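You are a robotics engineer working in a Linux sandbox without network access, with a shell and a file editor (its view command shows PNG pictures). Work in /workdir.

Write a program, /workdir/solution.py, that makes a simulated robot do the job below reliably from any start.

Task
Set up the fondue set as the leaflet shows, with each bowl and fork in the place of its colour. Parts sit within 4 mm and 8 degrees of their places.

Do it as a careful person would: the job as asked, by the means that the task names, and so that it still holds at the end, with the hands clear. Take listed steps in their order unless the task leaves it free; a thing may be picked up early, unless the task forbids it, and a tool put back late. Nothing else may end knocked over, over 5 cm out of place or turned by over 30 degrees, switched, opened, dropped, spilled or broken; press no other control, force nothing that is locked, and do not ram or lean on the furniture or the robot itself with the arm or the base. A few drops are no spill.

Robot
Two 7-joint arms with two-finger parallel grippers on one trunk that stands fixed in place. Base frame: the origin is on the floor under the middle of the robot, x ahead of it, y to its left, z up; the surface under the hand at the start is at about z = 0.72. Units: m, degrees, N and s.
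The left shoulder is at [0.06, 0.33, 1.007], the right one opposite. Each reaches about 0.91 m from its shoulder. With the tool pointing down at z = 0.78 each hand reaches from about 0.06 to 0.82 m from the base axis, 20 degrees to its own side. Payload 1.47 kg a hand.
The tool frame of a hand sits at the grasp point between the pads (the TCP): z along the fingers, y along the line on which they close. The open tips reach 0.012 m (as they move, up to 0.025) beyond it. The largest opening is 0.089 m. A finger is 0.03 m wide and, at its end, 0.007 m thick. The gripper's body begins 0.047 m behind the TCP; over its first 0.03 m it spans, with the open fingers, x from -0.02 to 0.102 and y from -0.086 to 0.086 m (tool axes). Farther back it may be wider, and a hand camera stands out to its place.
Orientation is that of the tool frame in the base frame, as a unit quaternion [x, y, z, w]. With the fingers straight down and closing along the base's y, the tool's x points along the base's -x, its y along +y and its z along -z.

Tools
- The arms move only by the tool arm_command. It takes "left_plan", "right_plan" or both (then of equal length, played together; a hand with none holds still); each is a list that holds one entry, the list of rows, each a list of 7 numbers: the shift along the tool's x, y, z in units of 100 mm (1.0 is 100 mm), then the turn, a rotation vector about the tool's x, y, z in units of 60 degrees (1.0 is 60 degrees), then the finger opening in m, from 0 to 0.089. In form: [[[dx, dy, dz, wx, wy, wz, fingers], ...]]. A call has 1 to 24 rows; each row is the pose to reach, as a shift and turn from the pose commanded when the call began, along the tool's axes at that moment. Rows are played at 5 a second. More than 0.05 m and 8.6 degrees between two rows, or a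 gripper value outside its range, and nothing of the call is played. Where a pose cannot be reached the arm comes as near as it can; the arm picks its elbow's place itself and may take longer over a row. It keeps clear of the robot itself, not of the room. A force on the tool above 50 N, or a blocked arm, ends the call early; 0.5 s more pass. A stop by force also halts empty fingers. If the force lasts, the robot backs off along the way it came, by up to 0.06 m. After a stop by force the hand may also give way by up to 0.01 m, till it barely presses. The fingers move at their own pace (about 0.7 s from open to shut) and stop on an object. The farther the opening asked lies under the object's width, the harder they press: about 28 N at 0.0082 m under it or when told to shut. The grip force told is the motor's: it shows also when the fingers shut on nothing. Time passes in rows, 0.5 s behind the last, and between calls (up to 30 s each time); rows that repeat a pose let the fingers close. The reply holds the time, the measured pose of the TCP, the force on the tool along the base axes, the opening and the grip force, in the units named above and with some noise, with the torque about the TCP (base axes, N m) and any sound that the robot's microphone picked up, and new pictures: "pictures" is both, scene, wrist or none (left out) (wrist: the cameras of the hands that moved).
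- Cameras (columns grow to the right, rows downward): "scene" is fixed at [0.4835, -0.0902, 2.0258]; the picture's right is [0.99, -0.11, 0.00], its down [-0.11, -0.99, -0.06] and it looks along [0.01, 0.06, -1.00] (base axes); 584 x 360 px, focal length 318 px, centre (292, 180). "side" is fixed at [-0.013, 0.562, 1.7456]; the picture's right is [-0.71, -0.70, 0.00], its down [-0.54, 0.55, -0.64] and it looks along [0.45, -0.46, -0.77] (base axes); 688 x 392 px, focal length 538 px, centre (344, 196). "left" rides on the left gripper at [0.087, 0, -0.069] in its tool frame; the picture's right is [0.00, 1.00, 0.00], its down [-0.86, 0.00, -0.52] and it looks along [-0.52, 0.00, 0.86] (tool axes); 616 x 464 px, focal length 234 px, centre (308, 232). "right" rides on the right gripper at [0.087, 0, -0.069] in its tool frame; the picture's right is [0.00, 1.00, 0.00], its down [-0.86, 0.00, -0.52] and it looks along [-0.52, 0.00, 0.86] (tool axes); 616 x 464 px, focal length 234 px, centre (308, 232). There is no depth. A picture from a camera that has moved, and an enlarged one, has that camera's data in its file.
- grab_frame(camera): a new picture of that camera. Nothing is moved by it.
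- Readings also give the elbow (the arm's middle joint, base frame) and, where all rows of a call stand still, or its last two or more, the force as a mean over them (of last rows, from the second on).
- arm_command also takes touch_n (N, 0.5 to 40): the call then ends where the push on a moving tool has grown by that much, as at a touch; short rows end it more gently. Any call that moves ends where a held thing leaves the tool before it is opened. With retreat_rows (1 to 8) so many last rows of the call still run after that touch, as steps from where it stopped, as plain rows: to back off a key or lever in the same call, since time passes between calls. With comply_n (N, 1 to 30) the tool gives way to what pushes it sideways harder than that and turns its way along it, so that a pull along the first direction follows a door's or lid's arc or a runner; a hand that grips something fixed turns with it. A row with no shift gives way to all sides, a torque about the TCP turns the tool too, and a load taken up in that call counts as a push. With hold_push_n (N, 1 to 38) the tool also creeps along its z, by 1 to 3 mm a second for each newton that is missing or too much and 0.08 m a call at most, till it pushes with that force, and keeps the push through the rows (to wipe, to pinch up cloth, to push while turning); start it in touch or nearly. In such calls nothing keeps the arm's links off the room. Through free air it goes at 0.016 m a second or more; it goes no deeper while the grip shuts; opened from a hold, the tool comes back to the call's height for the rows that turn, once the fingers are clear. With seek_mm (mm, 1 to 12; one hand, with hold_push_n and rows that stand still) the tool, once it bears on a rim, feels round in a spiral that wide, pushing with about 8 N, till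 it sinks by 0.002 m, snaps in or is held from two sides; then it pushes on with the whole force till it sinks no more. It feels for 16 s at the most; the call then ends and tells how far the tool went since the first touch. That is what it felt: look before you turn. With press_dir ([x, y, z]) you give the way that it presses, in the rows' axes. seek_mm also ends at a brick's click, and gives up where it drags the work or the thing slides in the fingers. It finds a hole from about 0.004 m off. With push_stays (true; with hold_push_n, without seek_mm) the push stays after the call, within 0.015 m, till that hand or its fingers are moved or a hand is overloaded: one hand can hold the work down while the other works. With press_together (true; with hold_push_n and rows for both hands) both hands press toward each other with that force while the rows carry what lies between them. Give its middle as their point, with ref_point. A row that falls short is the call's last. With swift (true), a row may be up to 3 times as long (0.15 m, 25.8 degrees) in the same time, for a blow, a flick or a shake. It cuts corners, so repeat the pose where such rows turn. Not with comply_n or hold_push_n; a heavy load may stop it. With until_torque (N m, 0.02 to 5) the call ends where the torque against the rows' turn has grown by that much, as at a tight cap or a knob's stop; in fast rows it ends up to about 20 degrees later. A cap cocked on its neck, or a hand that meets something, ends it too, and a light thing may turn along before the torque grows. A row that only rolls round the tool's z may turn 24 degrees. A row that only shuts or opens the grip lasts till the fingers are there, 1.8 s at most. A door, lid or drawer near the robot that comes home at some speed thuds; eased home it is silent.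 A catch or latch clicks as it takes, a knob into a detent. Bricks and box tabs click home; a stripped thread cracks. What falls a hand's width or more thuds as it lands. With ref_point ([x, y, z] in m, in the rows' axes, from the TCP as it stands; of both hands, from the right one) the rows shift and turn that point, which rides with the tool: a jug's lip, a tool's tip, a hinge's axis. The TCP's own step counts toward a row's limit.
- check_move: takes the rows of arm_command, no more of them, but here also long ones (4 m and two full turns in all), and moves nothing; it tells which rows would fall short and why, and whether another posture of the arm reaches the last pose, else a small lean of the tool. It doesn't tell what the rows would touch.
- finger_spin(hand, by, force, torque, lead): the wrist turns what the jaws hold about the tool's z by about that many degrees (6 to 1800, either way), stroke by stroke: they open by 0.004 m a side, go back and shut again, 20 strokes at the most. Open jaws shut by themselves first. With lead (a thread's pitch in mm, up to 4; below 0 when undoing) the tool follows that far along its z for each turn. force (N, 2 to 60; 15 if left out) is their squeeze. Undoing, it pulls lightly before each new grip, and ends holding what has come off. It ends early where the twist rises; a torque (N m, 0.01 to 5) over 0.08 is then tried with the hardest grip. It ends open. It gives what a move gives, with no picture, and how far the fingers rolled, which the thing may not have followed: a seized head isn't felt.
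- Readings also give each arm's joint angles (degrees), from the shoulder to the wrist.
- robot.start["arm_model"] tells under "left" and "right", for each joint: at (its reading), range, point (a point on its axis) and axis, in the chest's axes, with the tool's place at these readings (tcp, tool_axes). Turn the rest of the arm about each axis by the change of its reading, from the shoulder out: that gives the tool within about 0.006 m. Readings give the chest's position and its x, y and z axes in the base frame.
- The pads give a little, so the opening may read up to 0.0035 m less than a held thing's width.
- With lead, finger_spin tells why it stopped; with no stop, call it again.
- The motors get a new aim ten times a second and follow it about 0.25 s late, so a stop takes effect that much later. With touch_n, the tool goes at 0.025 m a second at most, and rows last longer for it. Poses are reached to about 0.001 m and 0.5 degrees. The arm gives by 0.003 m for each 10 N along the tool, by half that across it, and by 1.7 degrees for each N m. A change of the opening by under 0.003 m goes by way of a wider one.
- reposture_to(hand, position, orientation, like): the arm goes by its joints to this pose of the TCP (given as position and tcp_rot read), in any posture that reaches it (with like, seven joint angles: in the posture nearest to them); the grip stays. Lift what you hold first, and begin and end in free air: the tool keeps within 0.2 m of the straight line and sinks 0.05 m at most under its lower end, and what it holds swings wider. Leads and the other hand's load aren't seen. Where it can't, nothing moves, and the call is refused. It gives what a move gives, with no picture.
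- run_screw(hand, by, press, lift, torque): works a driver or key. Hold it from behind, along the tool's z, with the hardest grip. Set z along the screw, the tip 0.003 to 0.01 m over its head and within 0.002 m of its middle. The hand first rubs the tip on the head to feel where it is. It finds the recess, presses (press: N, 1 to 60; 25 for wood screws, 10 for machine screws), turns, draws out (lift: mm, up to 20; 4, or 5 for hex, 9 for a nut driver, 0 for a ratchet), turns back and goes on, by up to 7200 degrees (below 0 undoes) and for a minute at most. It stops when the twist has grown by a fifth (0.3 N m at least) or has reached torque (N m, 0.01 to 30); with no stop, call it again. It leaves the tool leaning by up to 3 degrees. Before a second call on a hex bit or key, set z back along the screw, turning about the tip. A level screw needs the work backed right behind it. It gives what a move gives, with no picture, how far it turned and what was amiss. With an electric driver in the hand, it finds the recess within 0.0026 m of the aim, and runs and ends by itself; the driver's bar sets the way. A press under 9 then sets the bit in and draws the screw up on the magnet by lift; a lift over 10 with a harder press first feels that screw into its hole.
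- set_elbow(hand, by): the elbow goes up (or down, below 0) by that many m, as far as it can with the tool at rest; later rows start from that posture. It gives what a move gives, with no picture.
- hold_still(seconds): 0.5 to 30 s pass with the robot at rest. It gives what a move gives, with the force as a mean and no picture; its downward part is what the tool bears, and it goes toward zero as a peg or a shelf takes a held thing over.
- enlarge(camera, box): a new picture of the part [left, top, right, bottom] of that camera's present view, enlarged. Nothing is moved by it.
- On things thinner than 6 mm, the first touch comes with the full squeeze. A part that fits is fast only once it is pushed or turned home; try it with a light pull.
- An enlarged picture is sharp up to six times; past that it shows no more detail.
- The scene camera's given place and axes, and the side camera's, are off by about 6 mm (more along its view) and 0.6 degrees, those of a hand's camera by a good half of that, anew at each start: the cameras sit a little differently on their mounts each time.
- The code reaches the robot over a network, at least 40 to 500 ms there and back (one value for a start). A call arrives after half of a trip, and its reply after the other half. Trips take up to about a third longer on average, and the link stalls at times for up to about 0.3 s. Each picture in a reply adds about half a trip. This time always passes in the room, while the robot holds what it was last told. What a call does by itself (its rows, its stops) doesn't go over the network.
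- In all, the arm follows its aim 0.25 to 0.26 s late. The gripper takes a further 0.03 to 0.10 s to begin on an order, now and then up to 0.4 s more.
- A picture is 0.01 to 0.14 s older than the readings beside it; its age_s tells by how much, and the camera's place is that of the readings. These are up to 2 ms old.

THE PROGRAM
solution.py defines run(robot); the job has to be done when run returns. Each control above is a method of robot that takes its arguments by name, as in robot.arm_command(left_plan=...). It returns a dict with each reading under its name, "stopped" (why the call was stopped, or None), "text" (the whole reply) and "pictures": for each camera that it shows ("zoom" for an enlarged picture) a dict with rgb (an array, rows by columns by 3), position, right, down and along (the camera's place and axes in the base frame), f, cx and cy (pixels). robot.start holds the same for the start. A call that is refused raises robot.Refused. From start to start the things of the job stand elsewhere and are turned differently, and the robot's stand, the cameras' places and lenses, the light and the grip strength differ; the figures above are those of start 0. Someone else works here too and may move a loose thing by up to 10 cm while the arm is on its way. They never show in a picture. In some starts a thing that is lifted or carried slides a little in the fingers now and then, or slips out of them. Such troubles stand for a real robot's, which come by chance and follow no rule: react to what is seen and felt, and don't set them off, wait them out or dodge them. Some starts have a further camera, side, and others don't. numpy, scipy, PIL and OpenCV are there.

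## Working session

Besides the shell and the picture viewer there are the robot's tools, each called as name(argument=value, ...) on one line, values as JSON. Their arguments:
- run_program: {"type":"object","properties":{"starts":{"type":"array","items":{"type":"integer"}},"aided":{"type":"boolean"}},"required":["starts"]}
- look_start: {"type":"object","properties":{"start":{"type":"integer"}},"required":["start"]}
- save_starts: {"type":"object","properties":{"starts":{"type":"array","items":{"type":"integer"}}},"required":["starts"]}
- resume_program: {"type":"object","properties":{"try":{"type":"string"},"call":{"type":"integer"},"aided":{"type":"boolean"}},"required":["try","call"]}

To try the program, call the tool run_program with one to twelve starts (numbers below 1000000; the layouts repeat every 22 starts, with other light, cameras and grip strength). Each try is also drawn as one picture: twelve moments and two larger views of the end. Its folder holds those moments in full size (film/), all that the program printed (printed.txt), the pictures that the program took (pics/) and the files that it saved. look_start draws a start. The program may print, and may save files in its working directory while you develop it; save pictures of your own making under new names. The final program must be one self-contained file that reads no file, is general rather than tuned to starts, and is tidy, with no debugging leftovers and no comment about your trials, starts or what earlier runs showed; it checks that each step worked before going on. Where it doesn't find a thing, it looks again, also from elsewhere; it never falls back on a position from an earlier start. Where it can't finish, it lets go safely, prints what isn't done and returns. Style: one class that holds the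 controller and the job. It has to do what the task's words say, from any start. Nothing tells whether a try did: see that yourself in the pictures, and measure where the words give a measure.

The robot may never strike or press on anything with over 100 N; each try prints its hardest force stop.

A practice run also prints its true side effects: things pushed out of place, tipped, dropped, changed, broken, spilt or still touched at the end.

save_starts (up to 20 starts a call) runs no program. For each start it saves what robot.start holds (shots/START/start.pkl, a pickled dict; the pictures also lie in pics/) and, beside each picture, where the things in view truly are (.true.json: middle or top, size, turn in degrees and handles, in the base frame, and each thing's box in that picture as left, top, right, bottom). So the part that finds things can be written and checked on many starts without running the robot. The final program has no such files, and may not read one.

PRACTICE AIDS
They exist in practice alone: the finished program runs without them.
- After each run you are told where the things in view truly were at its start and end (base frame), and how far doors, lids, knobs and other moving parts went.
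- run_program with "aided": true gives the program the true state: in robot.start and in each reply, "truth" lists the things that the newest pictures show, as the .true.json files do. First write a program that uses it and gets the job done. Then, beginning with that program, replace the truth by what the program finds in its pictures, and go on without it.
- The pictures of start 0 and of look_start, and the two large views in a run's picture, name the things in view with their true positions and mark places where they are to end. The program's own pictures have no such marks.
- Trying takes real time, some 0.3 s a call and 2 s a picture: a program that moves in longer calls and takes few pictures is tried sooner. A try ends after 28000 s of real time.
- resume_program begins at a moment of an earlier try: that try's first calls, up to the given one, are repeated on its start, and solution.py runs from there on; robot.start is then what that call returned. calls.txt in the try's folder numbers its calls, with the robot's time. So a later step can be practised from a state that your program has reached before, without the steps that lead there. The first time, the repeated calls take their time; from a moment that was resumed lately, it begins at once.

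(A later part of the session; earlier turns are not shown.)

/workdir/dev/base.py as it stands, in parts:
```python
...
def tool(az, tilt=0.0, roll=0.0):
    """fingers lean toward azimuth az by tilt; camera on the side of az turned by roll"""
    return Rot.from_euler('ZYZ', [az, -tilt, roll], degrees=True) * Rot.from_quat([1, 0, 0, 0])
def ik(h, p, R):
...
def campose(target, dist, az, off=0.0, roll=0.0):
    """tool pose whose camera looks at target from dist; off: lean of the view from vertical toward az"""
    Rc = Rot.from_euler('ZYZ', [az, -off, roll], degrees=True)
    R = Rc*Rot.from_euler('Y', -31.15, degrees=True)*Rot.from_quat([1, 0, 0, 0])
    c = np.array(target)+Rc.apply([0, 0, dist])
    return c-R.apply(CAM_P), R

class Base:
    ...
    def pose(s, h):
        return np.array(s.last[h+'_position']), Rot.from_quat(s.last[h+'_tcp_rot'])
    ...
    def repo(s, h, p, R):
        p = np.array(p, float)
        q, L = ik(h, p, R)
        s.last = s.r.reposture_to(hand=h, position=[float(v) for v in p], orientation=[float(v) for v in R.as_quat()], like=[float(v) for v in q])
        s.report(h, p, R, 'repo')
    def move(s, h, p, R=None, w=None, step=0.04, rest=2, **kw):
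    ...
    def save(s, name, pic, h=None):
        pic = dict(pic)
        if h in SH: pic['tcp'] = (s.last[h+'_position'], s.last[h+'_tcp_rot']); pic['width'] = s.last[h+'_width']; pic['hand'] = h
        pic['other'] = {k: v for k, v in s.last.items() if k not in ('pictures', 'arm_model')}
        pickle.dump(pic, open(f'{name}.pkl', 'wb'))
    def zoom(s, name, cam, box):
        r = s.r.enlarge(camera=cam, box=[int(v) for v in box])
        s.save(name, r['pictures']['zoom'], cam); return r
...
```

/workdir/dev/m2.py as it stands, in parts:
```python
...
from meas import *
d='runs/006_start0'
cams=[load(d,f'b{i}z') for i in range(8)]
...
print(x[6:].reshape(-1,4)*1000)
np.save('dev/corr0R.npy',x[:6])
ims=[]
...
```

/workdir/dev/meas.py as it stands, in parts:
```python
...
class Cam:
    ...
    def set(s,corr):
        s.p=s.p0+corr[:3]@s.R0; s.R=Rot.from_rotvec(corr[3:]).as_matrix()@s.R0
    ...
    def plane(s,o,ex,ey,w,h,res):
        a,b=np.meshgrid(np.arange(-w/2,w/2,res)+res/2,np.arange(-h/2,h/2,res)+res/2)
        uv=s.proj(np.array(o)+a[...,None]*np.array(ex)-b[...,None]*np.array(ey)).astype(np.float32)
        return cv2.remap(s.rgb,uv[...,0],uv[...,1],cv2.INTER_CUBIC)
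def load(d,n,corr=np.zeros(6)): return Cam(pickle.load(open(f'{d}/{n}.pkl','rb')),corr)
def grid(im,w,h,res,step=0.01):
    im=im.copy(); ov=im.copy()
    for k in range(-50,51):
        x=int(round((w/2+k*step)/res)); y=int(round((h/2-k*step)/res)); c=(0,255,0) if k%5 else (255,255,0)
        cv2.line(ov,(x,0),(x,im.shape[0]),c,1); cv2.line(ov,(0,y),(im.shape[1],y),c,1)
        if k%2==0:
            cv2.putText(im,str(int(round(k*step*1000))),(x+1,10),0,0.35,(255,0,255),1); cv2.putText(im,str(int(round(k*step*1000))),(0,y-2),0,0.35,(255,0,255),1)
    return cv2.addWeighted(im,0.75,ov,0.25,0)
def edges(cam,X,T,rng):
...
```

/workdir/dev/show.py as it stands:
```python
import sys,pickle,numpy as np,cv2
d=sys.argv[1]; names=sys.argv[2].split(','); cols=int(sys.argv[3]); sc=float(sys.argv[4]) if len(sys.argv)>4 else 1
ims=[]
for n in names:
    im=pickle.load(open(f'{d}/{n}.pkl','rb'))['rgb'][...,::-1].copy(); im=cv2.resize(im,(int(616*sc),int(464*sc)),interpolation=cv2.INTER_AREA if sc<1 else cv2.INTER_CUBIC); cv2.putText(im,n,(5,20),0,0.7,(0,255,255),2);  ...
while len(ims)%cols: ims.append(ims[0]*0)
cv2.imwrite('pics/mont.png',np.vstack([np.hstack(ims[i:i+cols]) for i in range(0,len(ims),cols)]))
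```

View /workdir/pics/mont.png

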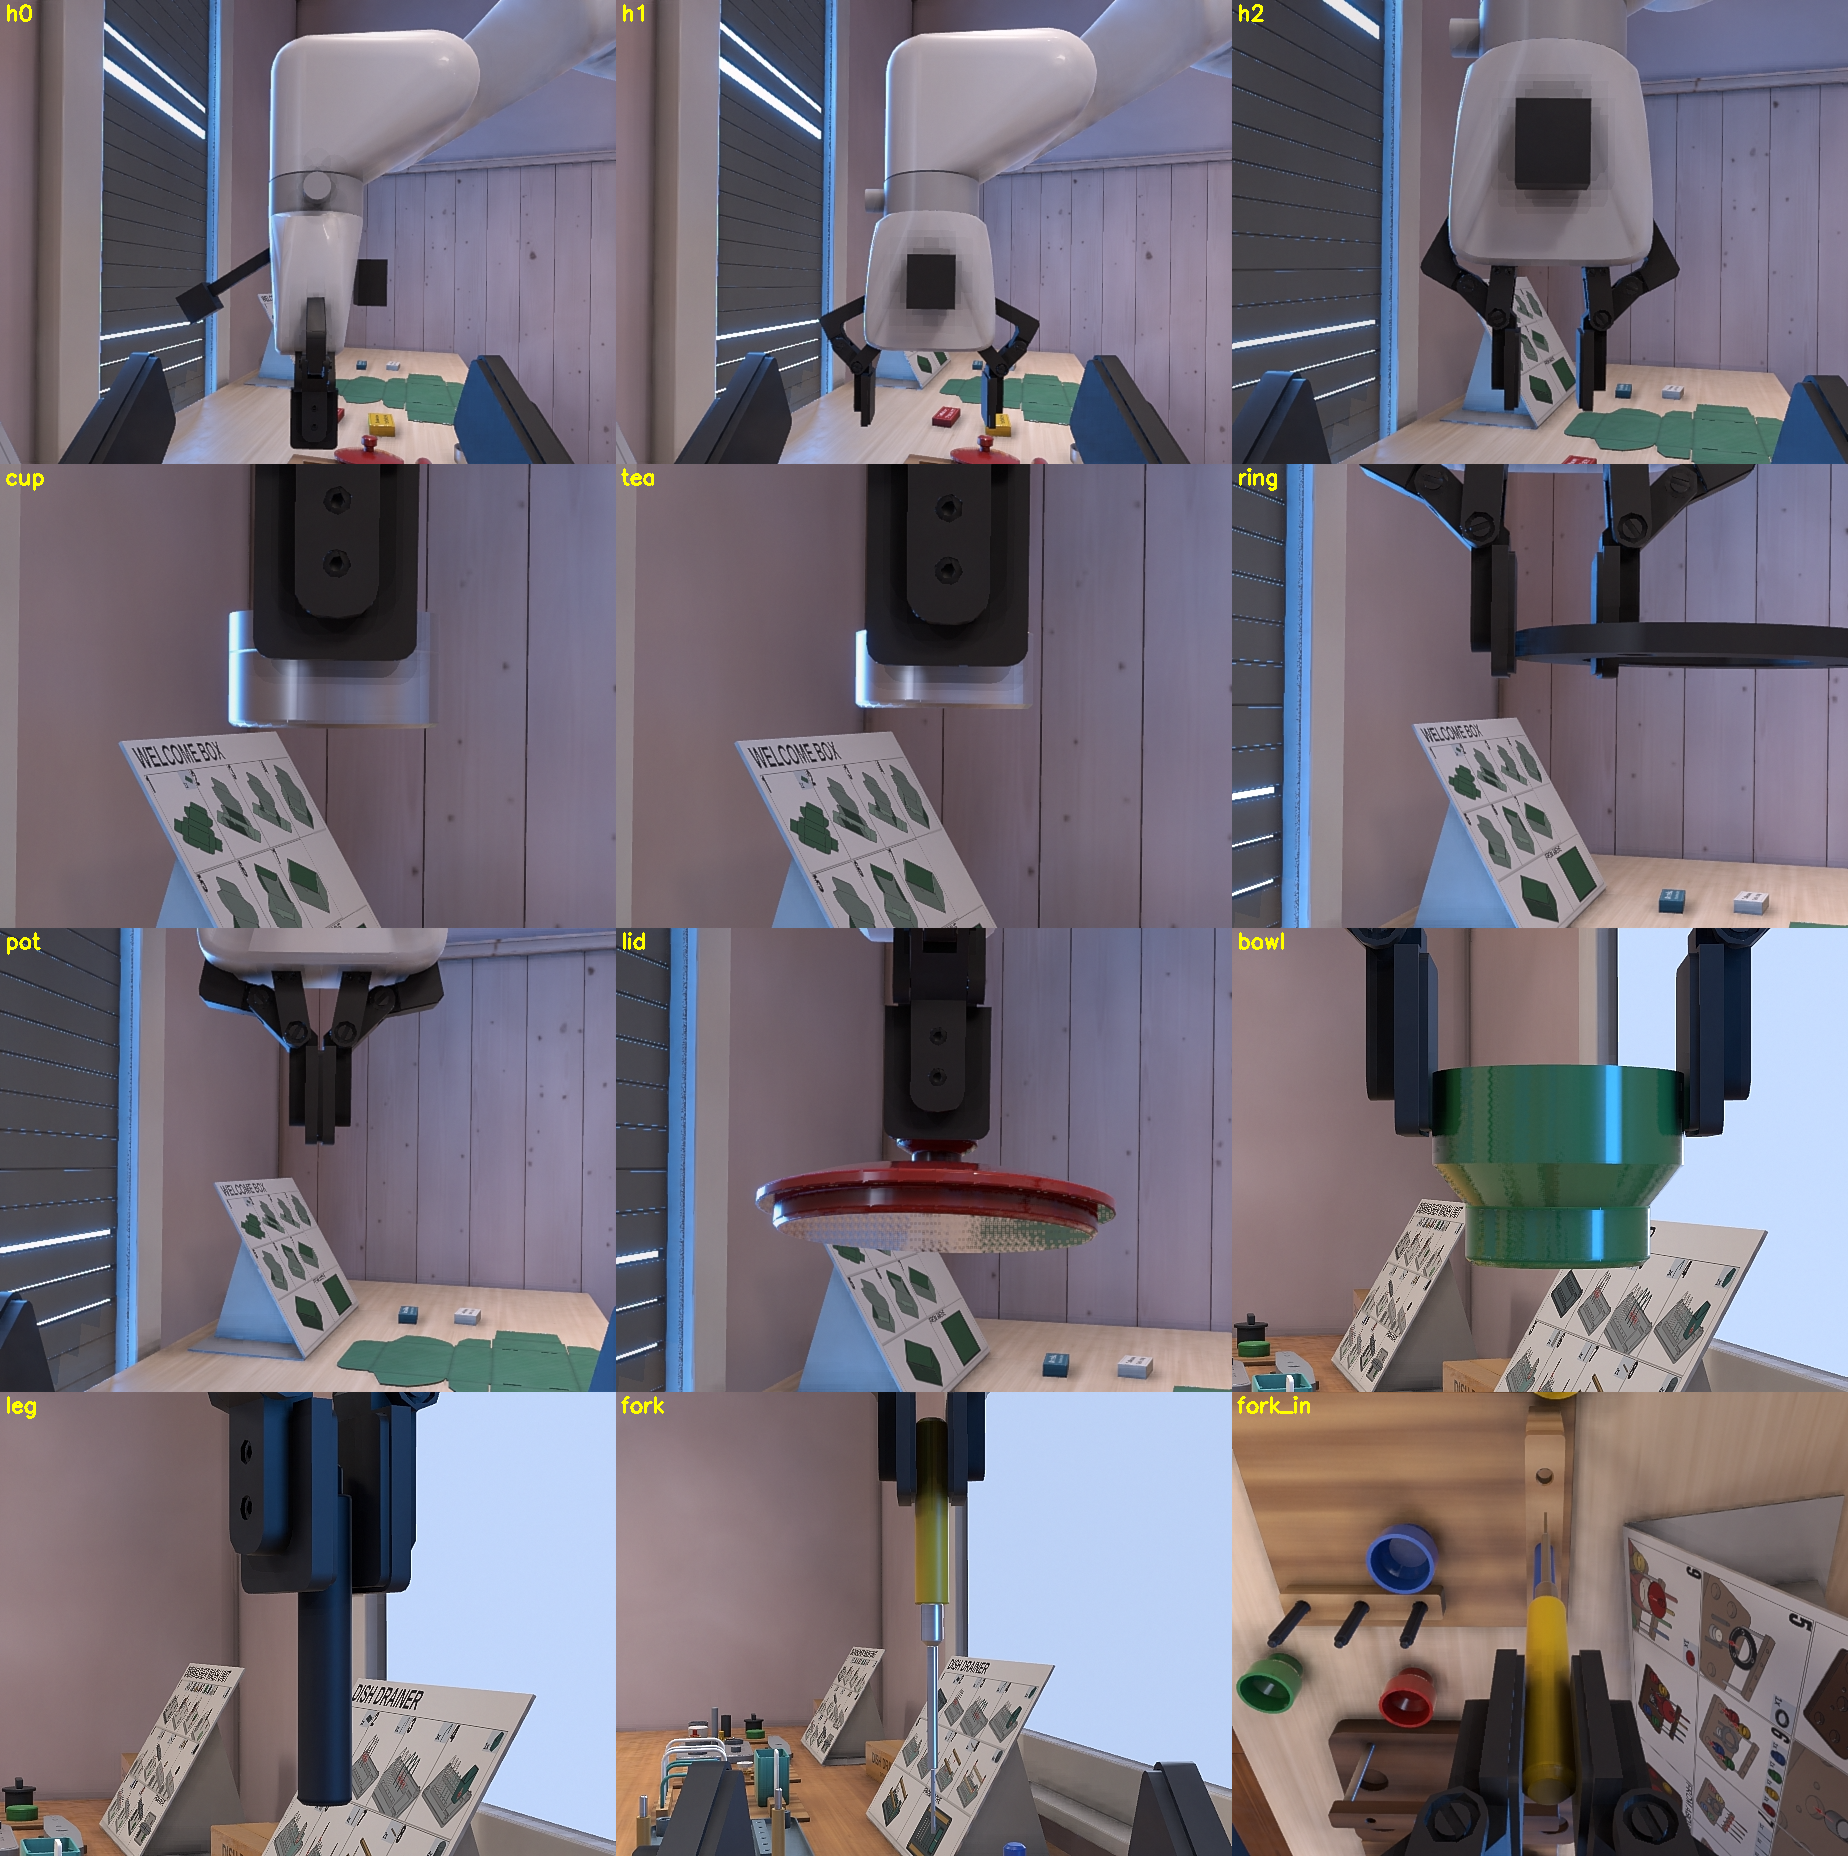

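```bash
cd /workdir; cat > dev/m3.py <<'E'
import sys; sys.path.insert(0,'dev')
from meas import *
cams=[load('runs/006_start0',f'b{i}z') for i in range(8)]+[load('runs/007_start0',f'r{i}') for i in range(6)]+[load('runs/007_start0',f'l{i}') for i in range(6)]
C=np.array([[0,-21,0,23.7],[0,26,0,6.8],[-40.7,-44.5,0,6.8],[40.7,-44.5,0,6.8],[-112,21,0,21.6],[112,21,0,21.6],[-112,-63,0,21.6],[112,-63,0,21.6],[-72,84.5,95,4.6],[-24,84.5,95,4.6],[24,84.5,95,4.6],[72,84.5,95,4.6]])/1000
Rb=Rot.from_euler('z',-1,degrees=True).as_matrix(); o=np.array([.5435,-.08,.743])
x=np.r_[np.load('dev/corr0R.npy'),0,0,np.zeros(8),C.ravel()]
ids=np.concatenate([[i]*(60 if c[3]>.01 else 30) for i,c in enumerate(C)]); ang=np.concatenate([np.arange(n)/n*2*np.pi for n in np.bincount(ids)])
def pts(x):
    c=x[16:].reshape(-1,4)[ids]; return (c[:,:3]+c[:,3:]*np.c_[np.cos(ang),np.sin(ang),0*ang])@Rb.T+o
T=np.c_[-np.sin(ang),np.cos(ang),0*ang]@Rb.T
def proj(s,X):
    q=(X-s.p)@s.R.T; q=q[...,:2]/q[...,2:]; return s.c+s.f*q*(1+s.df+s.k*(q**2).sum(-1,keepdims=True))
Cam.proj=proj
def setc(c,x):
    k=0 if c.pic['hand']=='right' else 8; c.set(x[k:k+6]); c.df,c.k=x[k+6:k+8]
for it,rng in enumerate([10,10,9,9,7,7,5,5,4,3,3,2,2,2,2,2]):
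    obs=[]
    for c in cams: setc(c,x); obs.append(edges(c,pts(x),T,rng))
    free=np.r_[0:6,8:14] if it<8 else np.r_[0:6,8:14,16:len(x)] if it<14 else np.arange(len(x))
    def res(v):
        y=x.copy(); y[free]=v; X=pts(y); out=[]
        for c,(m,n,ok) in zip(cams,obs):
            setc(c,y); out.append(((c.proj(X)-m)*n).sum(1)[ok])
        return np.concatenate(out)
    r=least_squares(res,x[free],loss='cauchy',f_scale=max(.3,rng/8),x_scale=1e-3); x[free]=r.x
    if it in (7,13,15):
        print(it,np.median(abs(r.fun)),x[:3]*1000,np.degrees(x[3:6]),x[6:8],'|',x[8:11]*1000,np.degrees(x[11:14]),x[14:16])
    if it==13:
        print(x[16:].reshape(-1,4)*1000); np.save('dev/corr0.npy',np.array([x[:6],x[8:14]]))
        for c,(m,n,ok) in zip(cams,obs):
            e=((c.proj(pts(x))-m)*n).sum(1)[ok]; s=least_squares(lambda v:e+n[ok]@v,[0,0],loss='cauchy',f_scale=.3).x; print(np.median(abs(e)).round(2),(s*np.linalg.norm(c.p-o)/c.f*1000).round(2),end='; ')
        print()
E
python3 dev/m3.py
```

```text
7 0.40904115569919763 [-2.8617 -4.1871 -8.959 ] [-0.2687 -0.0109 -0.0676] [0. 0.] | [-2.353   1.0744 -1.2914] [-0.3858  0.0119  0.2058] [0. 0.]
13 0.3587270900640014 [-2.8954 -4.5114 -8.3177] [-0.2363 -0.0201  0.0262] [0. 0.] | [-2.2088  0.9426 -0.7072] [-0.3747  0.0394  0.2948] [0. 0.]
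[[   0.1358  -20.7967   -0.6572   23.7702]
 [   0.0667   26.05     -0.2108    6.6817]
 [ -40.4549  -44.3763   -0.0894    6.6184]
 [  40.9812  -44.3203    0.0456    6.6567]
 [-111.9765   20.8684   -0.4327   21.6579]
 [ 112.0231   21.1904    0.0339   21.4072]
 [-111.7333  -63.0194   -0.1525   21.5298]
 [ 112.1262  -62.8308    0.0034   21.5218]
 [ -72.1606   84.2712   94.2932    4.5732]
 [ -24.1518   84.3543   94.2714    4.5643]
 [  23.9364   84.4389   94.2945    4.5546]
 [  71.828    84.4891   94.4722    4.5339]]
0.32 [ 0.06 -0.08]; 0.37 [-0.08  0.05]; 0.46 [ 0.25 -0.45]; 0.32 [-0.16  0.14]; 0.47 [-0.17 -0.46]; 0.34 [-0.21  0.15]; 0.33 [0.04 0.15]; 0.25 [-0.07  0.04]; 0.45 [0.32 0.02]; 0.34 [-0.09 -0.06]; 0.26 [0.12 0.11]; 0.25 [-0.11 -0.15]; 0.35 [0.2  0.25]; 0.4 [ 0.05 -0.01]; 0.34 [0.02 0.13]; 0.42 [0.02 0.43]; 0.34 [ 0.27 -0.17]; 0.43 [-0.33 -0.11]; 0.32 [-0.15 -0.14]; 0.45 [ 0.15 -0.29]; 
15 0.35247850544006076 [-2.9455 -4.3726 -7.759 ] [-0.2583 -0.0271  0.0538] [-0.0029 -0.0049] | [-2.1706  0.8842  1.5176] [-0.368   0.0446  0.3161] [-0.0072 -0.0135]
```

```bash
cd /workdir; cat > dev/m4.py <<'E'
import sys; sys.path.insert(0,'dev')
from meas import *
corr=np.load('dev/corr0.npy'); d='runs/008_start0'
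def side(n,w,h,res,dz,step=0.01,dx=0,gain=1.0):
    p=pickle.load(open(f'{d}/{n}.pkl','rb')); c=Cam(p,corr[0 if p['hand']=='right' else 1]); o='left' if p['hand']=='right' else 'right'
    t=np.array(p['other'][o+'_position']); ex=c.R[0]*[1,1,0]; ex/=np.linalg.norm(ex)
    im=c.plane(t+[0,0,dz]+dx*ex,ex,[0,0,1],w,h,res); im=(255*(im/255.)**gain).astype(np.uint8)
    print(n,p['other'][o+'_width'],'cam height rel tcp',c.p[2]-t[2],'centre dz',dz)
    return grid(im,w,h,res,step)
if __name__=='__main__':
    a=np.hstack([side('h0',.28,.36,.0004,.14,gain=.6),side('h1',.22,.36,.0004,.14,gain=.6)])
    cv2.imwrite('pics/a.png',a[...,::-1])
    b=np.vstack([np.hstack([side('cup',.06,.06,.000125,-.02,.005),side('bowl',.07,.06,.000125,-.03,.005),side('tea',.06,.06,.000125,-.02,.005)]),
      np.hstack([side('lid',.125,.06,.000125,-.03,.005,gain=.7),side('leg',.065,.06,.000125,-.05,.005,gain=.6)])])
    cv2.imwrite('pics/b.png',b[...,::-1])
E
python3 dev/m4.py
```

```text
h0 0.089 cam height rel tcp 0.09804878201929057 centre dz 0.14
h1 0.089 cam height rel tcp 0.09774878201929049 centre dz 0.14
cup 0.0453 cam height rel tcp -0.03225121831212663 centre dz -0.02
bowl 0.0562 cam height rel tcp -0.02990665142408333 centre dz -0.03
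tea 0.0376 cam height rel tcp -0.03185121862715801 centre dz -0.02
lid 0.0271 cam height rel tcp -0.03225142495178468 centre dz -0.03
leg 0.012 cam height rel tcp -0.03460665142408348 centre dz -0.05
```

View /workdir/pics/a.png

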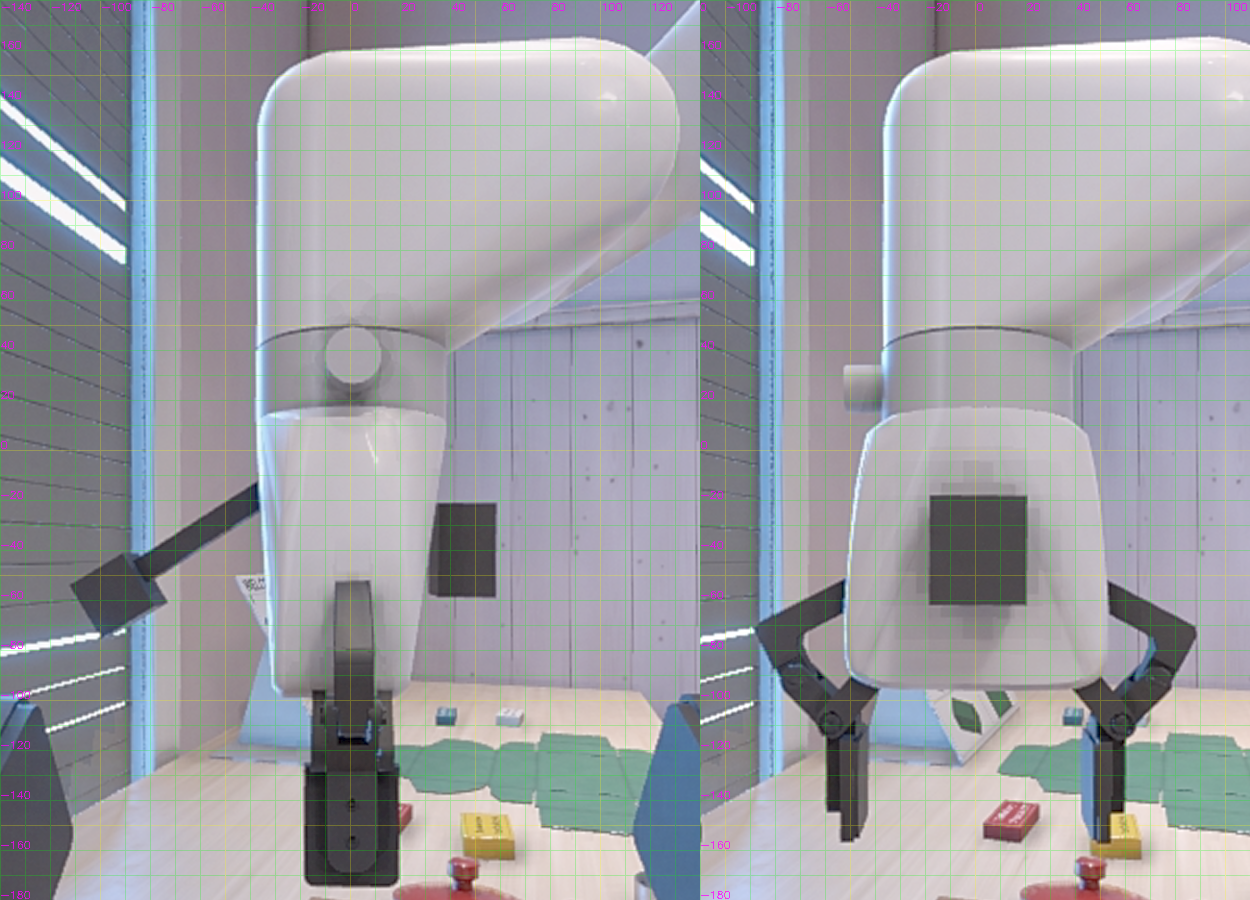

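View /workdir/pics/b.png

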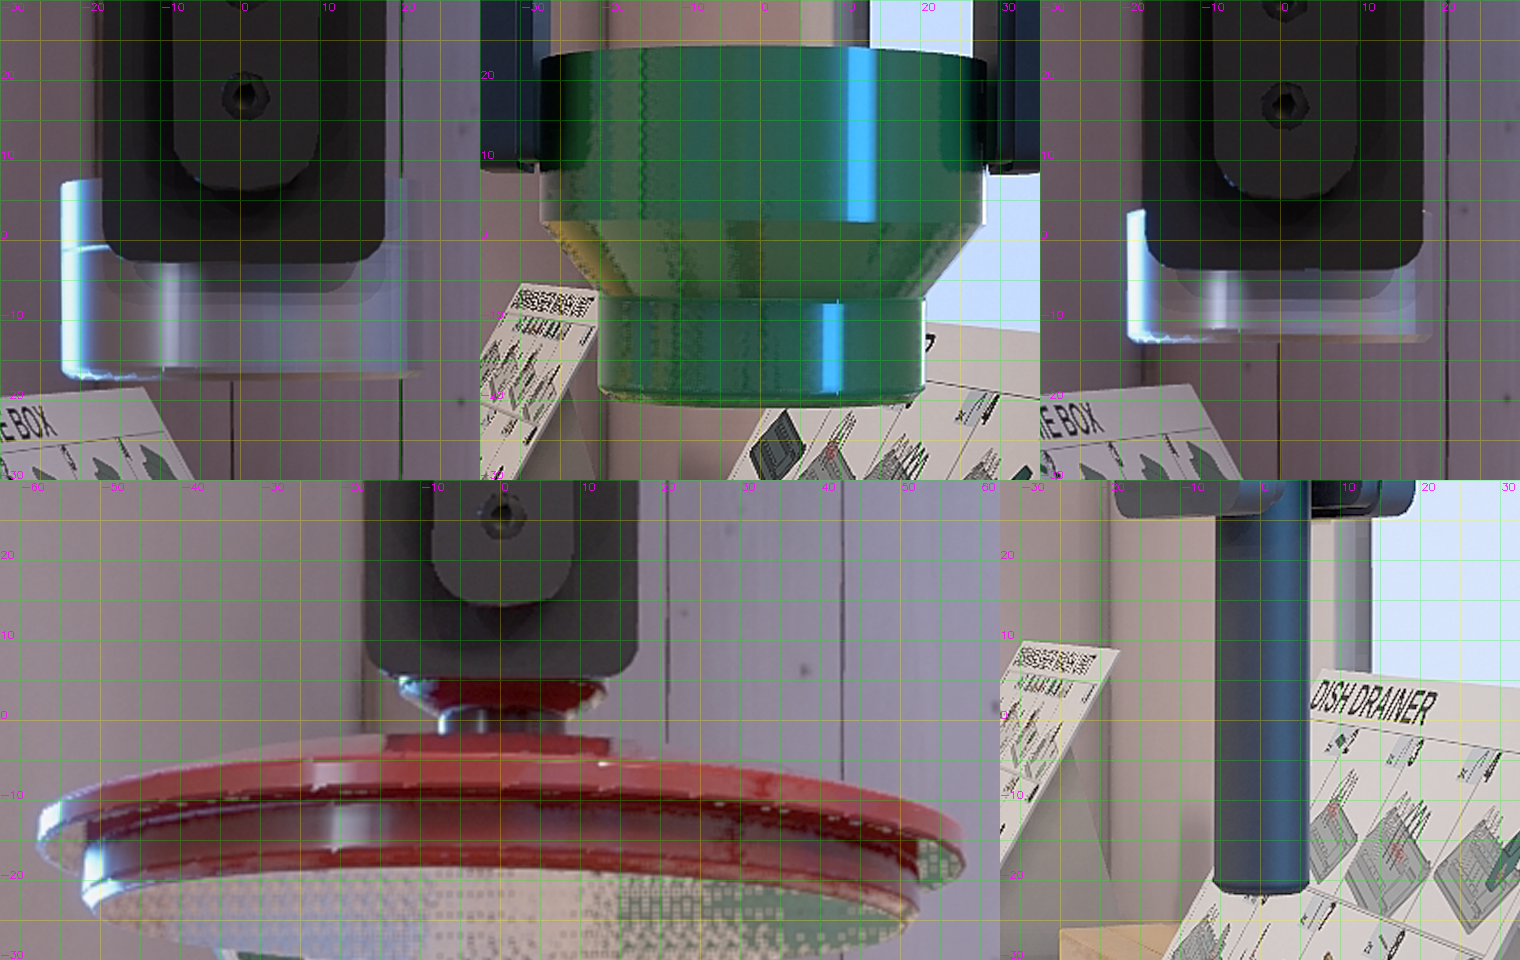

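```bash
cd /workdir; cat > dev/m5.py <<'E'
import sys; sys.path.insert(0,'dev')
from meas import *
from m4 import side
corr=np.load('dev/corr0.npy')
f=side('fork',.03,.17,.0002,-.075,.005); l=side('leg',.03,.085,.0001,-.03,.005,gain=.5)
c=load('runs/006_start0','p0z',corr[0])
t=grid(c.plane([.597,-.278,.748],[1,0,0],[0,1,0],.17,.17,.0004),.17,.17,.0004)
p=grid(c.plane([.455,-.31,.788],[1,0,0],[0,1,0],.17,.17,.0004),.17,.17,.0004)
c=load('runs/006_start0','l0z',corr[1])
t2=grid(c.plane([.53,.27,.728],[1,0,0],[0,1,0],.34,.238,.00056),.34,.238,.00056)[:425]
c=load('runs/006_start0','p0z',corr[0])
t3=grid(c.plane([.53,-.35,.728],[1,0,0],[0,1,0],.34,.34,.0008),.34,.34,.0008)[:425]
t3=np.pad(t3,((0,0),(0,t2.shape[1]-t3.shape[1]),(0,0)))
cv2.imwrite('pics/a.png',np.hstack([f[:850],l[:850],np.vstack([t[:425],p[:425]]),np.vstack([t2,t3])])[...,::-1])
E
python3 dev/m5.py
```

```text
fork 0.0131 cam height rel tcp -0.0745066514240833 centre dz -0.075
leg 0.012 cam height rel tcp -0.03460665142408348 centre dz -0.03
```

View /workdir/pics/a.png

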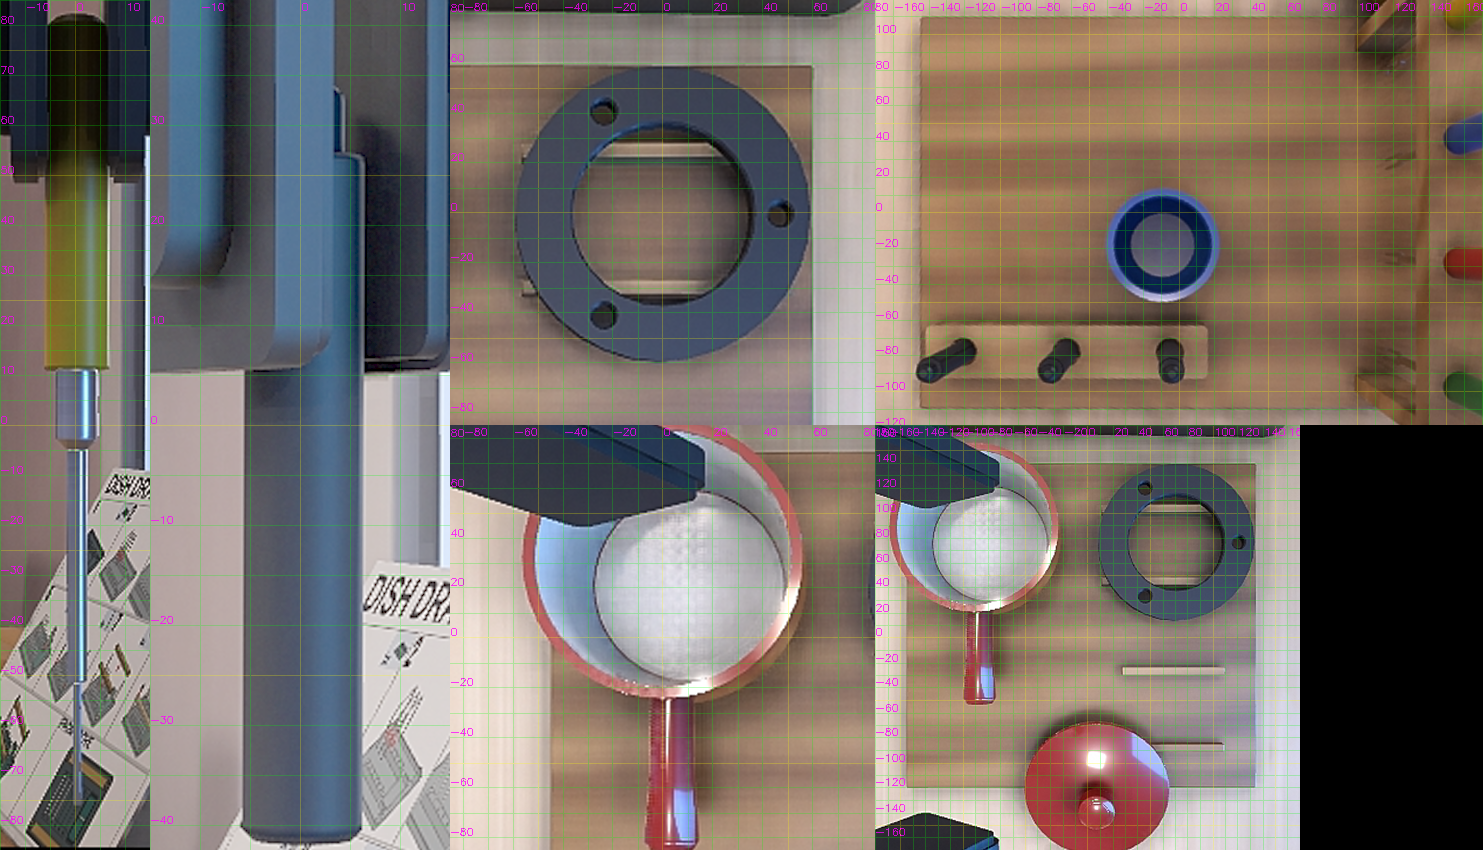

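```bash
cd /workdir
cat dev/base.py > solution.py; cat >> solution.py <<'E'

def tip(w): return 0.012+np.sqrt(0.055**2-(0.035465-(0.089-w)/2)**2)-0.042039
def run(robot):
    b = Base(robot)
    def rel(h, d, n=1, rest=2, tag='', **kw):
        p0, R0 = b.pose(h)
        rows = [[float(v) for v in R0.inv().apply(np.array(d)*k/n)*10]+[0, 0, 0, b.w[h]] for k in list(range(1, n+1))+[n]*rest]
        t0 = b.last['time_s']
        b.last = robot.arm_command(**{h+'_plan': [rows]}, **kw)
        p, R = b.pose(h)
        print(tag, 'asked', np.array(d)*1000, 'got', np.round((p-p0)*1000, 1), 'rot', np.round(np.degrees((R*R0.inv()).as_rotvec()), 1), 'z', p[2], b.last[h+'_ft_force'], b.last['stopped'], round(b.last['time_s']-t0, 1))
    b.repo('left', [0.40,0.3,1.1], tool(-40, 40))
    b.repo('right', [0.543,-0.15,0.90], tool(0))
    b.w['right'] = 0.0
    rel('right', [0,0,-0.1], 5)
    for d in ([1,0,0],[1,0,0],[-1,0,0],[-1,0,0],[0,.5,0],[0,.5,0],[0,-.5,0],[0,-.5,0],[0,0,-3],[0,0,-3],[.3,.3,0],[.3,.3,0],[0,0,0],[0,0,-3],[0,0,-8]):
        rel('right', np.array(d)/1000, rest=1)
    rel('right', [0,0,-0.02], 10, rest=0, touch_n=3); print(b.last['text'][:300])
    rel('right', [0,0,0], 1)
    rel('right', [0,0,0.01], 1)
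    rel('right', [0,0,-0.02], 20, rest=0, touch_n=2)
    rel('right', [0,0,0.02], 1)
    rel('right', [0,0,-0.04], 4, rest=0, touch_n=4)
    rel('right', [0,0,0.15], 5)
    print('tip', tip(0))
    D = np.array([0.55,-0.15,1.02])
    p, R = campose(D, 0.30, -75, 90, 0); 
    q = np.array([0.455-0.053, -0.2785, 0.765+tip(0.005)])
    b.repo('right', q+[0,0,0.15], tool(90)); b.move('right', q+[0,0,0.1], w=0.04); b.move('right', q); b.move('right', q, w=0, rest=5); b.move('right', q+[0,0,0.2])
    b.zoom('pot_in', 'right', [0, 60, 462, 408])
    b.move('left', p, R)
    b.repo('right', D+[-0.05,0,0.03], tool(105)); b.last = robot.hold_still(seconds=1.0); print(b.last['right_ft_force'], b.last['right_moment'], b.last['right_width'])
    b.zoom('pot', 'left', [208, 157, 408, 307])
    b.move('right', D+[-0.01,-0.05,0.03], tool(15+180-20)); b.last = robot.hold_still(seconds=1.0)
    b.zoom('pot2', 'left', [208, 157, 408, 307])
    b.repo('right', q+[0,0,0.15], tool(90)); b.move('right', q+[0,0,0.002]); b.move('right', q+[0,0,0.002], w=0.04, rest=4); b.move('right', q+[0,0,0.2], w=0.089)
    b.repo('left', [0.40,0.5,1.1], tool(0))
    p, R = campose([0.53,0.25,0.78], 0.36, 50, 55, 0); b.move('right', [0.4,-0.15,1.05], tool(40, 30)); b.move('right', p, R)
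    b.zoom('rack', 'right', [108, 60, 508, 360])
    p, R = campose([0.85,0.0,0.84], 0.45, 30, 45, 0); b.move('right', p, R)
    b.zoom('leaf', 'right', [108, 60, 508, 360])
    b.zoom('leafs', 'scene', [290, 60, 490, 230])
E
```

```text
(no output)
```

run_program(starts=[0])

```text
start 0: the program ran to its end; ended at 79 s after 49 calls; force stops 0; side effects: none; picture: runs/009_start0/film.png
truly, at the start (base frame, m): fondue board middle [0.543, -0.08, 0.779], turned -1.0 degrees; stand leg middle [0.415, 0.195, 0.768], turned -90.0 degrees; stand leg middle [0.47, 0.195, 0.768], turned -90.0 degrees; stand leg middle [0.525, 0.195, 0.768], turned -90.0 degrees; candle cup middle [0.378, -0.539, 0.732], turned 54.0 degrees; tea light middle [0.311, -0.427, 0.728], turned -75.0 degrees; pot ring middle [0.597, -0.278, 0.744], turned -90.0 degrees; fondue pot middle [0.455, -0.31, 0.758], turned 0.0 degrees; fondue lid middle [0.537, -0.471, 0.75], turned -90.0 degrees; red dip bowl middle [0.499, 0.082, 0.741], turned -45.0 degrees; red fondue fork middle [0.64, 0.245, 0.824], turned -90.0 degrees; yellow dip bowl middle [0.647, 0.408, 0.741], turned -33.0 degrees; yellow fondue fork middle [0.64, 0.345, 0.824], turned -90.0 degrees; green dip bowl middle [0.36, 0.1, 0.741], turned -15.0 degrees; green fondue fork middle [0.64, 0.195, 0.824], turned -90.0 degrees; blue dip bowl middle [0.521, 0.252, 0.749], turned -32.0 degrees
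truly, at the end (base frame, m): fondue board middle [0.543, -0.08, 0.779], turned -1.0 degrees; stand leg middle [0.415, 0.195, 0.768], turned -90.0 degrees; stand leg middle [0.47, 0.195, 0.768], turned -90.0 degrees; stand leg middle [0.525, 0.195, 0.768], turned -90.0 degrees; candle cup middle [0.378, -0.539, 0.732], turned 54.0 degrees; tea light middle [0.311, -0.427, 0.728], turned -75.0 degrees; pot ring middle [0.597, -0.278, 0.744], turned -90.0 degrees; fondue pot middle [0.452, -0.31, 0.758], turned -1.0 degrees; fondue lid middle [0.537, -0.471, 0.75], turned -90.0 degrees; red dip bowl middle [0.499, 0.082, 0.741], turned -45.0 degrees; red fondue fork middle [0.64, 0.245, 0.824], turned -90.0 degrees; yellow dip bowl middle [0.647, 0.408, 0.741], turned -33.0 degrees; yellow fondue fork middle [0.64, 0.345, 0.824], turned -90.0 degrees; green dip bowl middle [0.36, 0.1, 0.741], turned -15.0 degrees; green fondue fork middle [0.64, 0.195, 0.824], turned -90.0 degrees; blue dip bowl middle [0.521, 0.252, 0.749], turned -32.0 degrees
 0.02421382273762352
repo right [ 0.402 -0.278  0.94 ] err [-0.2 -0.5  0.1] rot 0.16 t 40.5 [9.2, -22.4, -0.7, 143.7, -0.2, 58.7, -81.3] [  9. -22.   0. 144.  -0.  59. -81.]
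move right [ 0.402 -0.278  0.89 ] err [-1.2 -0.1  0.8] rot 0.0 t 41.9 [9.4, -18.2, -0.9, 148.8, -0.2, 49.3, -81.3] [  8. -18.   0. 149.   0.  49. -82.]
move right [ 0.402 -0.278  0.79 ] err [0.4 0.7 0. ] rot 0.0 t 43.6 [9.7, -2.3, -1.1, 154.2, 0.1, 28.1, -81.5] [  9.  -2.   0. 154.   0.  28. -82.]
move right [ 0.402 -0.278  0.79 ] err [ 1.3 -0.4 -0.1] rot 0.0 t 45.7 [9.6, -2.2, -1.2, 154.1, 0.2, 28.1, -81.8] [  9.  -2.   0. 154.   0.  28. -82.]
move right [ 0.402 -0.278  0.99 ] err [-0.4  0.8 -0.3] rot 0.32 t 47.9 [9.9, -24.8, -1.2, 137.2, -0.3, 68.0, -81.0] [  8. -25.   0. 137.   0.  68. -82.]
move left [0.499 0.039 0.981] err [ 1.1 -0.2 -1.3] rot 0.19 t 51.1 [26.8, 33.2, -17.7, 134.5, 128.5, 121.8, -160.5] [   9.   32.   -0.  134.  121.  114. -165.]
repo right [ 0.5  -0.15  1.05] err [ 0.   0.7 -0.5] rot 0.33 t 52.5 [16.7, -0.7, 5.5, 104.1, 0.1, 76.8, -83.0] [ 22.  -1.   0. 104.   0.  77. -83.]
[-0.1, 0.5, -3.6] [0.02, 0.19, 0.0] 0.0057
move right [ 0.54 -0.2   1.05] err [ 0.4 -0.2  1. ] rot 0.42 t 56.9 [12.4, 3.5, 2.8, 99.1, -0.2, 77.3, -159.4] [  15.    3.    0.   99.    0.   77. -160.]
repo right [ 0.402 -0.278  0.94 ] err [-0.7 -0.6 -0.1] rot 0.52 t 60.8 [7.7, -22.7, 0.5, 143.9, 0.8, 58.6, -82.1] [  9. -22.   0. 144.  -0.  59. -81.]
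move right [ 0.402 -0.278  0.792] err [-0.8  0.   0.2] rot 0.57 t 62.6 [8.0, -3.0, 0.6, 154.5, 0.2, 28.5, -81.4] [  8.  -3.   0. 154.   1.  28. -82.]
move right [ 0.402 -0.278  0.792] err [0.2 0.1 0.1] rot 0.11 t 64.6 [7.9, -2.8, 0.6, 154.3, 0.2, 28.5, -81.5] [  9.  -3.   0. 154.  -0.  28. -81.]
move right [ 0.402 -0.278  0.99 ] err [ 1.7 -0.6  0.1] rot 0.26 t 66.5 [8.3, -24.9, 0.1, 137.3, 0.1, 67.4, -81.5] [  9. -25.   0. 137.   0.  68. -81.]
repo left [0.4 0.5 1.1] err [0.3 0.7 0.2] rot 0.26 t 69.9 [-25.6, -18.5, -1.0, 113.8, -0.2, 84.7, -26.3] [-27. -19.  -0. 114.   0.  85. -27.]
move right [ 0.4  -0.15  1.05] err [-0.7  0.5  0.3] rot 0.26 t 72.5 [8.5, -41.5, 13.5, 148.0, 25.8, 46.6, -32.7] [ 25. -41.   0. 149.  11.  43. -22.]
move right [0.381 0.072 0.895] err [-1.1 -1.2 -1.9] rot 0.41 t 75.7 [175.2, -73.5, -120.8, 147.3, -13.0, -90.1, -59.8] [  52.    8.    0.  154. -177.   68.  179.]
move right [ 0.614 -0.136  1.057] err [ 0.6 -1.  -0.1] rot 0.54 t 78.6 [119.3, -45.4, -86.2, 140.6, 19.8, -42.3, -58.8] [  18.   -4.    0.  127.  148.   22. -153.]
```

```bash
cd /workdir; sed -n 3,34p runs/009_start0/printed.txt | cut -c1-200; python3 dev/show.py runs/009_start0 pot_in,rack,leaf 3; cat > dev/m6.py <<'E'
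import sys; sys.path.insert(0,'dev')
from meas import *
corr=np.load('dev/corr0.npy'); d='runs/009_start0'
ims=[]
for n in ('pot','pot2'):
    p=pickle.load(open(f'{d}/{n}.pkl','rb')); c=Cam(p,corr[1]); t=np.array(p['other']['right_position']); R=Rot.from_quat(p['other']['right_tcp_rot'])
    ax=t+R.apply([0,0.0525,0]); ex=c.R[0]*[1,1,0]; ex/=np.linalg.norm(ex)
    ims.append(grid(c.plane(ax+[0,0,-.03],ex,[0,0,1],.23,.09,.00025),.23,.09,.00025))
m=cv2.imread('pics/mont.png'); a=np.hstack(ims)[...,::-1]
cv2.imwrite('pics/a.png',np.vstack([a,m[:,:a.shape[1]]]))
E
python3 dev/m6.py
```

```text
 asked [   0.    0. -100.] got [  0.9   1.  -99.6] rot [0.5 0.  0.1] z 0.8 [0.6, 0.2, -0.4] None 2.0
 asked [1. 0. 0.] got [0.  0.1 0.2] rot [0. 0. 0.] z 0.8002 [1.0, -1.2, 0.1] None 1.0
 asked [1. 0. 0.] got [ 0.9 -1.4 -0.3] rot [0. 0. 0.] z 0.7999 [-0.2, -0.9, -0.2] None 0.9
 asked [-1.  0.  0.] got [-0.1  0.1  0. ] rot [0. 0. 0.] z 0.7999 [0.2, 0.6, 0.5] None 1.0
 asked [-1.  0.  0.] got [-1.2  0.2  0.2] rot [0. 0. 0.] z 0.8001 [0.5, -0.4, 0.2] None 1.0
 asked [0.  0.5 0. ] got [-0.9  0.2  0.2] rot [0. 0. 0.] z 0.8003 [0.3, 0.6, -0.5] None 0.9
 asked [0.  0.5 0. ] got [0.4 1.  0. ] rot [0. 0. 0.] z 0.8003 [-0.1, -0.1, -0.6] None 1.0
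 asked [ 0.  -0.5  0. ] got [ 0.  -0.1  0. ] rot [0. 0. 0.] z 0.8003 [-0.2, -0.3, -0.1] None 0.9
 asked [ 0.  -0.5  0. ] got [-0.2 -0.9 -0.2] rot [0. 0. 0.] z 0.8001 [0.0, 1.1, 0.3] None 1.0
 asked [ 0.  0. -3.] got [ 0.1  0.2 -3.2] rot [0. 0. 0.] z 0.7969 [0.4, 0.6, 0.2] None 0.9
 asked [ 0.  0. -3.] got [ 0.2  1.  -3. ] rot [0. 0. 0.] z 0.7939 [0.5, 0.1, 0.0] None 1.0
 asked [0.3 0.3 0. ] got [ 0.  -0.1  0. ] rot [0. 0. 0.] z 0.7939 [0.2, 0.0, -0.4] None 1.0
 asked [0.3 0.3 0. ] got [ 1.  -0.2  0. ] rot [0. 0. 0.] z 0.7939 [1.0, -0.3, -0.1] None 0.9
 asked [0. 0. 0.] got [0. 0. 0.] rot [0. 0. 0.] z 0.7939 [-0.9, 0.1, 0.9] None 1.0
 asked [ 0.  0. -3.] got [-1.2 -0.7 -3.2] rot [0. 0. 0.] z 0.7907 [-0.1, 0.8, 0.8] None 0.9
 asked [ 0.  0. -8.] got [ 0.3  0.  -7.5] rot [0. 0. 0.] z 0.7832 [0.1, 0.6, 0.0] None 1.0
 asked [  0.   0. -20.] got [  1.1   1.2 -14.8] rot [0. 0. 0.] z 0.7684 [0.5, 0.0, -0.7] stopped in row 10 (right hand): the force on the tool changed by as much as was asked; the commanded pose now l
time_s: 27.5
left_position: [0.4001, 0.2998, 1.1001]
left_tcp_rot: [0.883, -0.32, 0.324, 0.117]
left_ft_force: [-0.4, -0.2, 0.2]
left_moment: [-0.02, 0.02, -0.04]
left_width: 0.0888
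left_gripper_force: 0.1
left_joint angles: [-11.6, -50.2, -0.8, 147.7, 35.2, 60.2, -63.8]
left_elbow: [-0.1268, 0.2931
 asked [0 0 0] got [-0.3 -0.9  0. ] rot [0. 0. 0.] z 0.7684 [0.1, 1.6, -0.2] None 1.2
 asked [ 0.  0. 10.] got [ 0.4 -0.1 10. ] rot [0. 0. 0.] z 0.7784 [0.8, -0.1, -0.6] None 1.2
 asked [  0.   0. -20.] got [-0.7  0.1 -9.9] rot [0. 0. 0.] z 0.7685 [0.0, 0.0, 0.1] stopped in row 12 (right hand): the force on the tool changed by as much as was asked; the commanded pose now lies 
 asked [ 0.  0. 20.] got [-0.2 -0.1 20.3] rot [0. 0. 0.] z 0.7888 [0.5, -0.5, -0.4] None 1.2
 asked [  0.   0. -40.] got [  0.4   0.  -20.3] rot [0. 0. 0.] z 0.7685 [-1.1, -0.5, 0.5] stopped in row 3 (right hand): the force on the tool changed by as much as was asked; the commanded pose now l
 asked [  0.   0. 150.] got [ -1.    1.3 148. ] rot [0. 0. 0.] z 0.9165 [0.6, -0.3, 0.6] None 2.0
```

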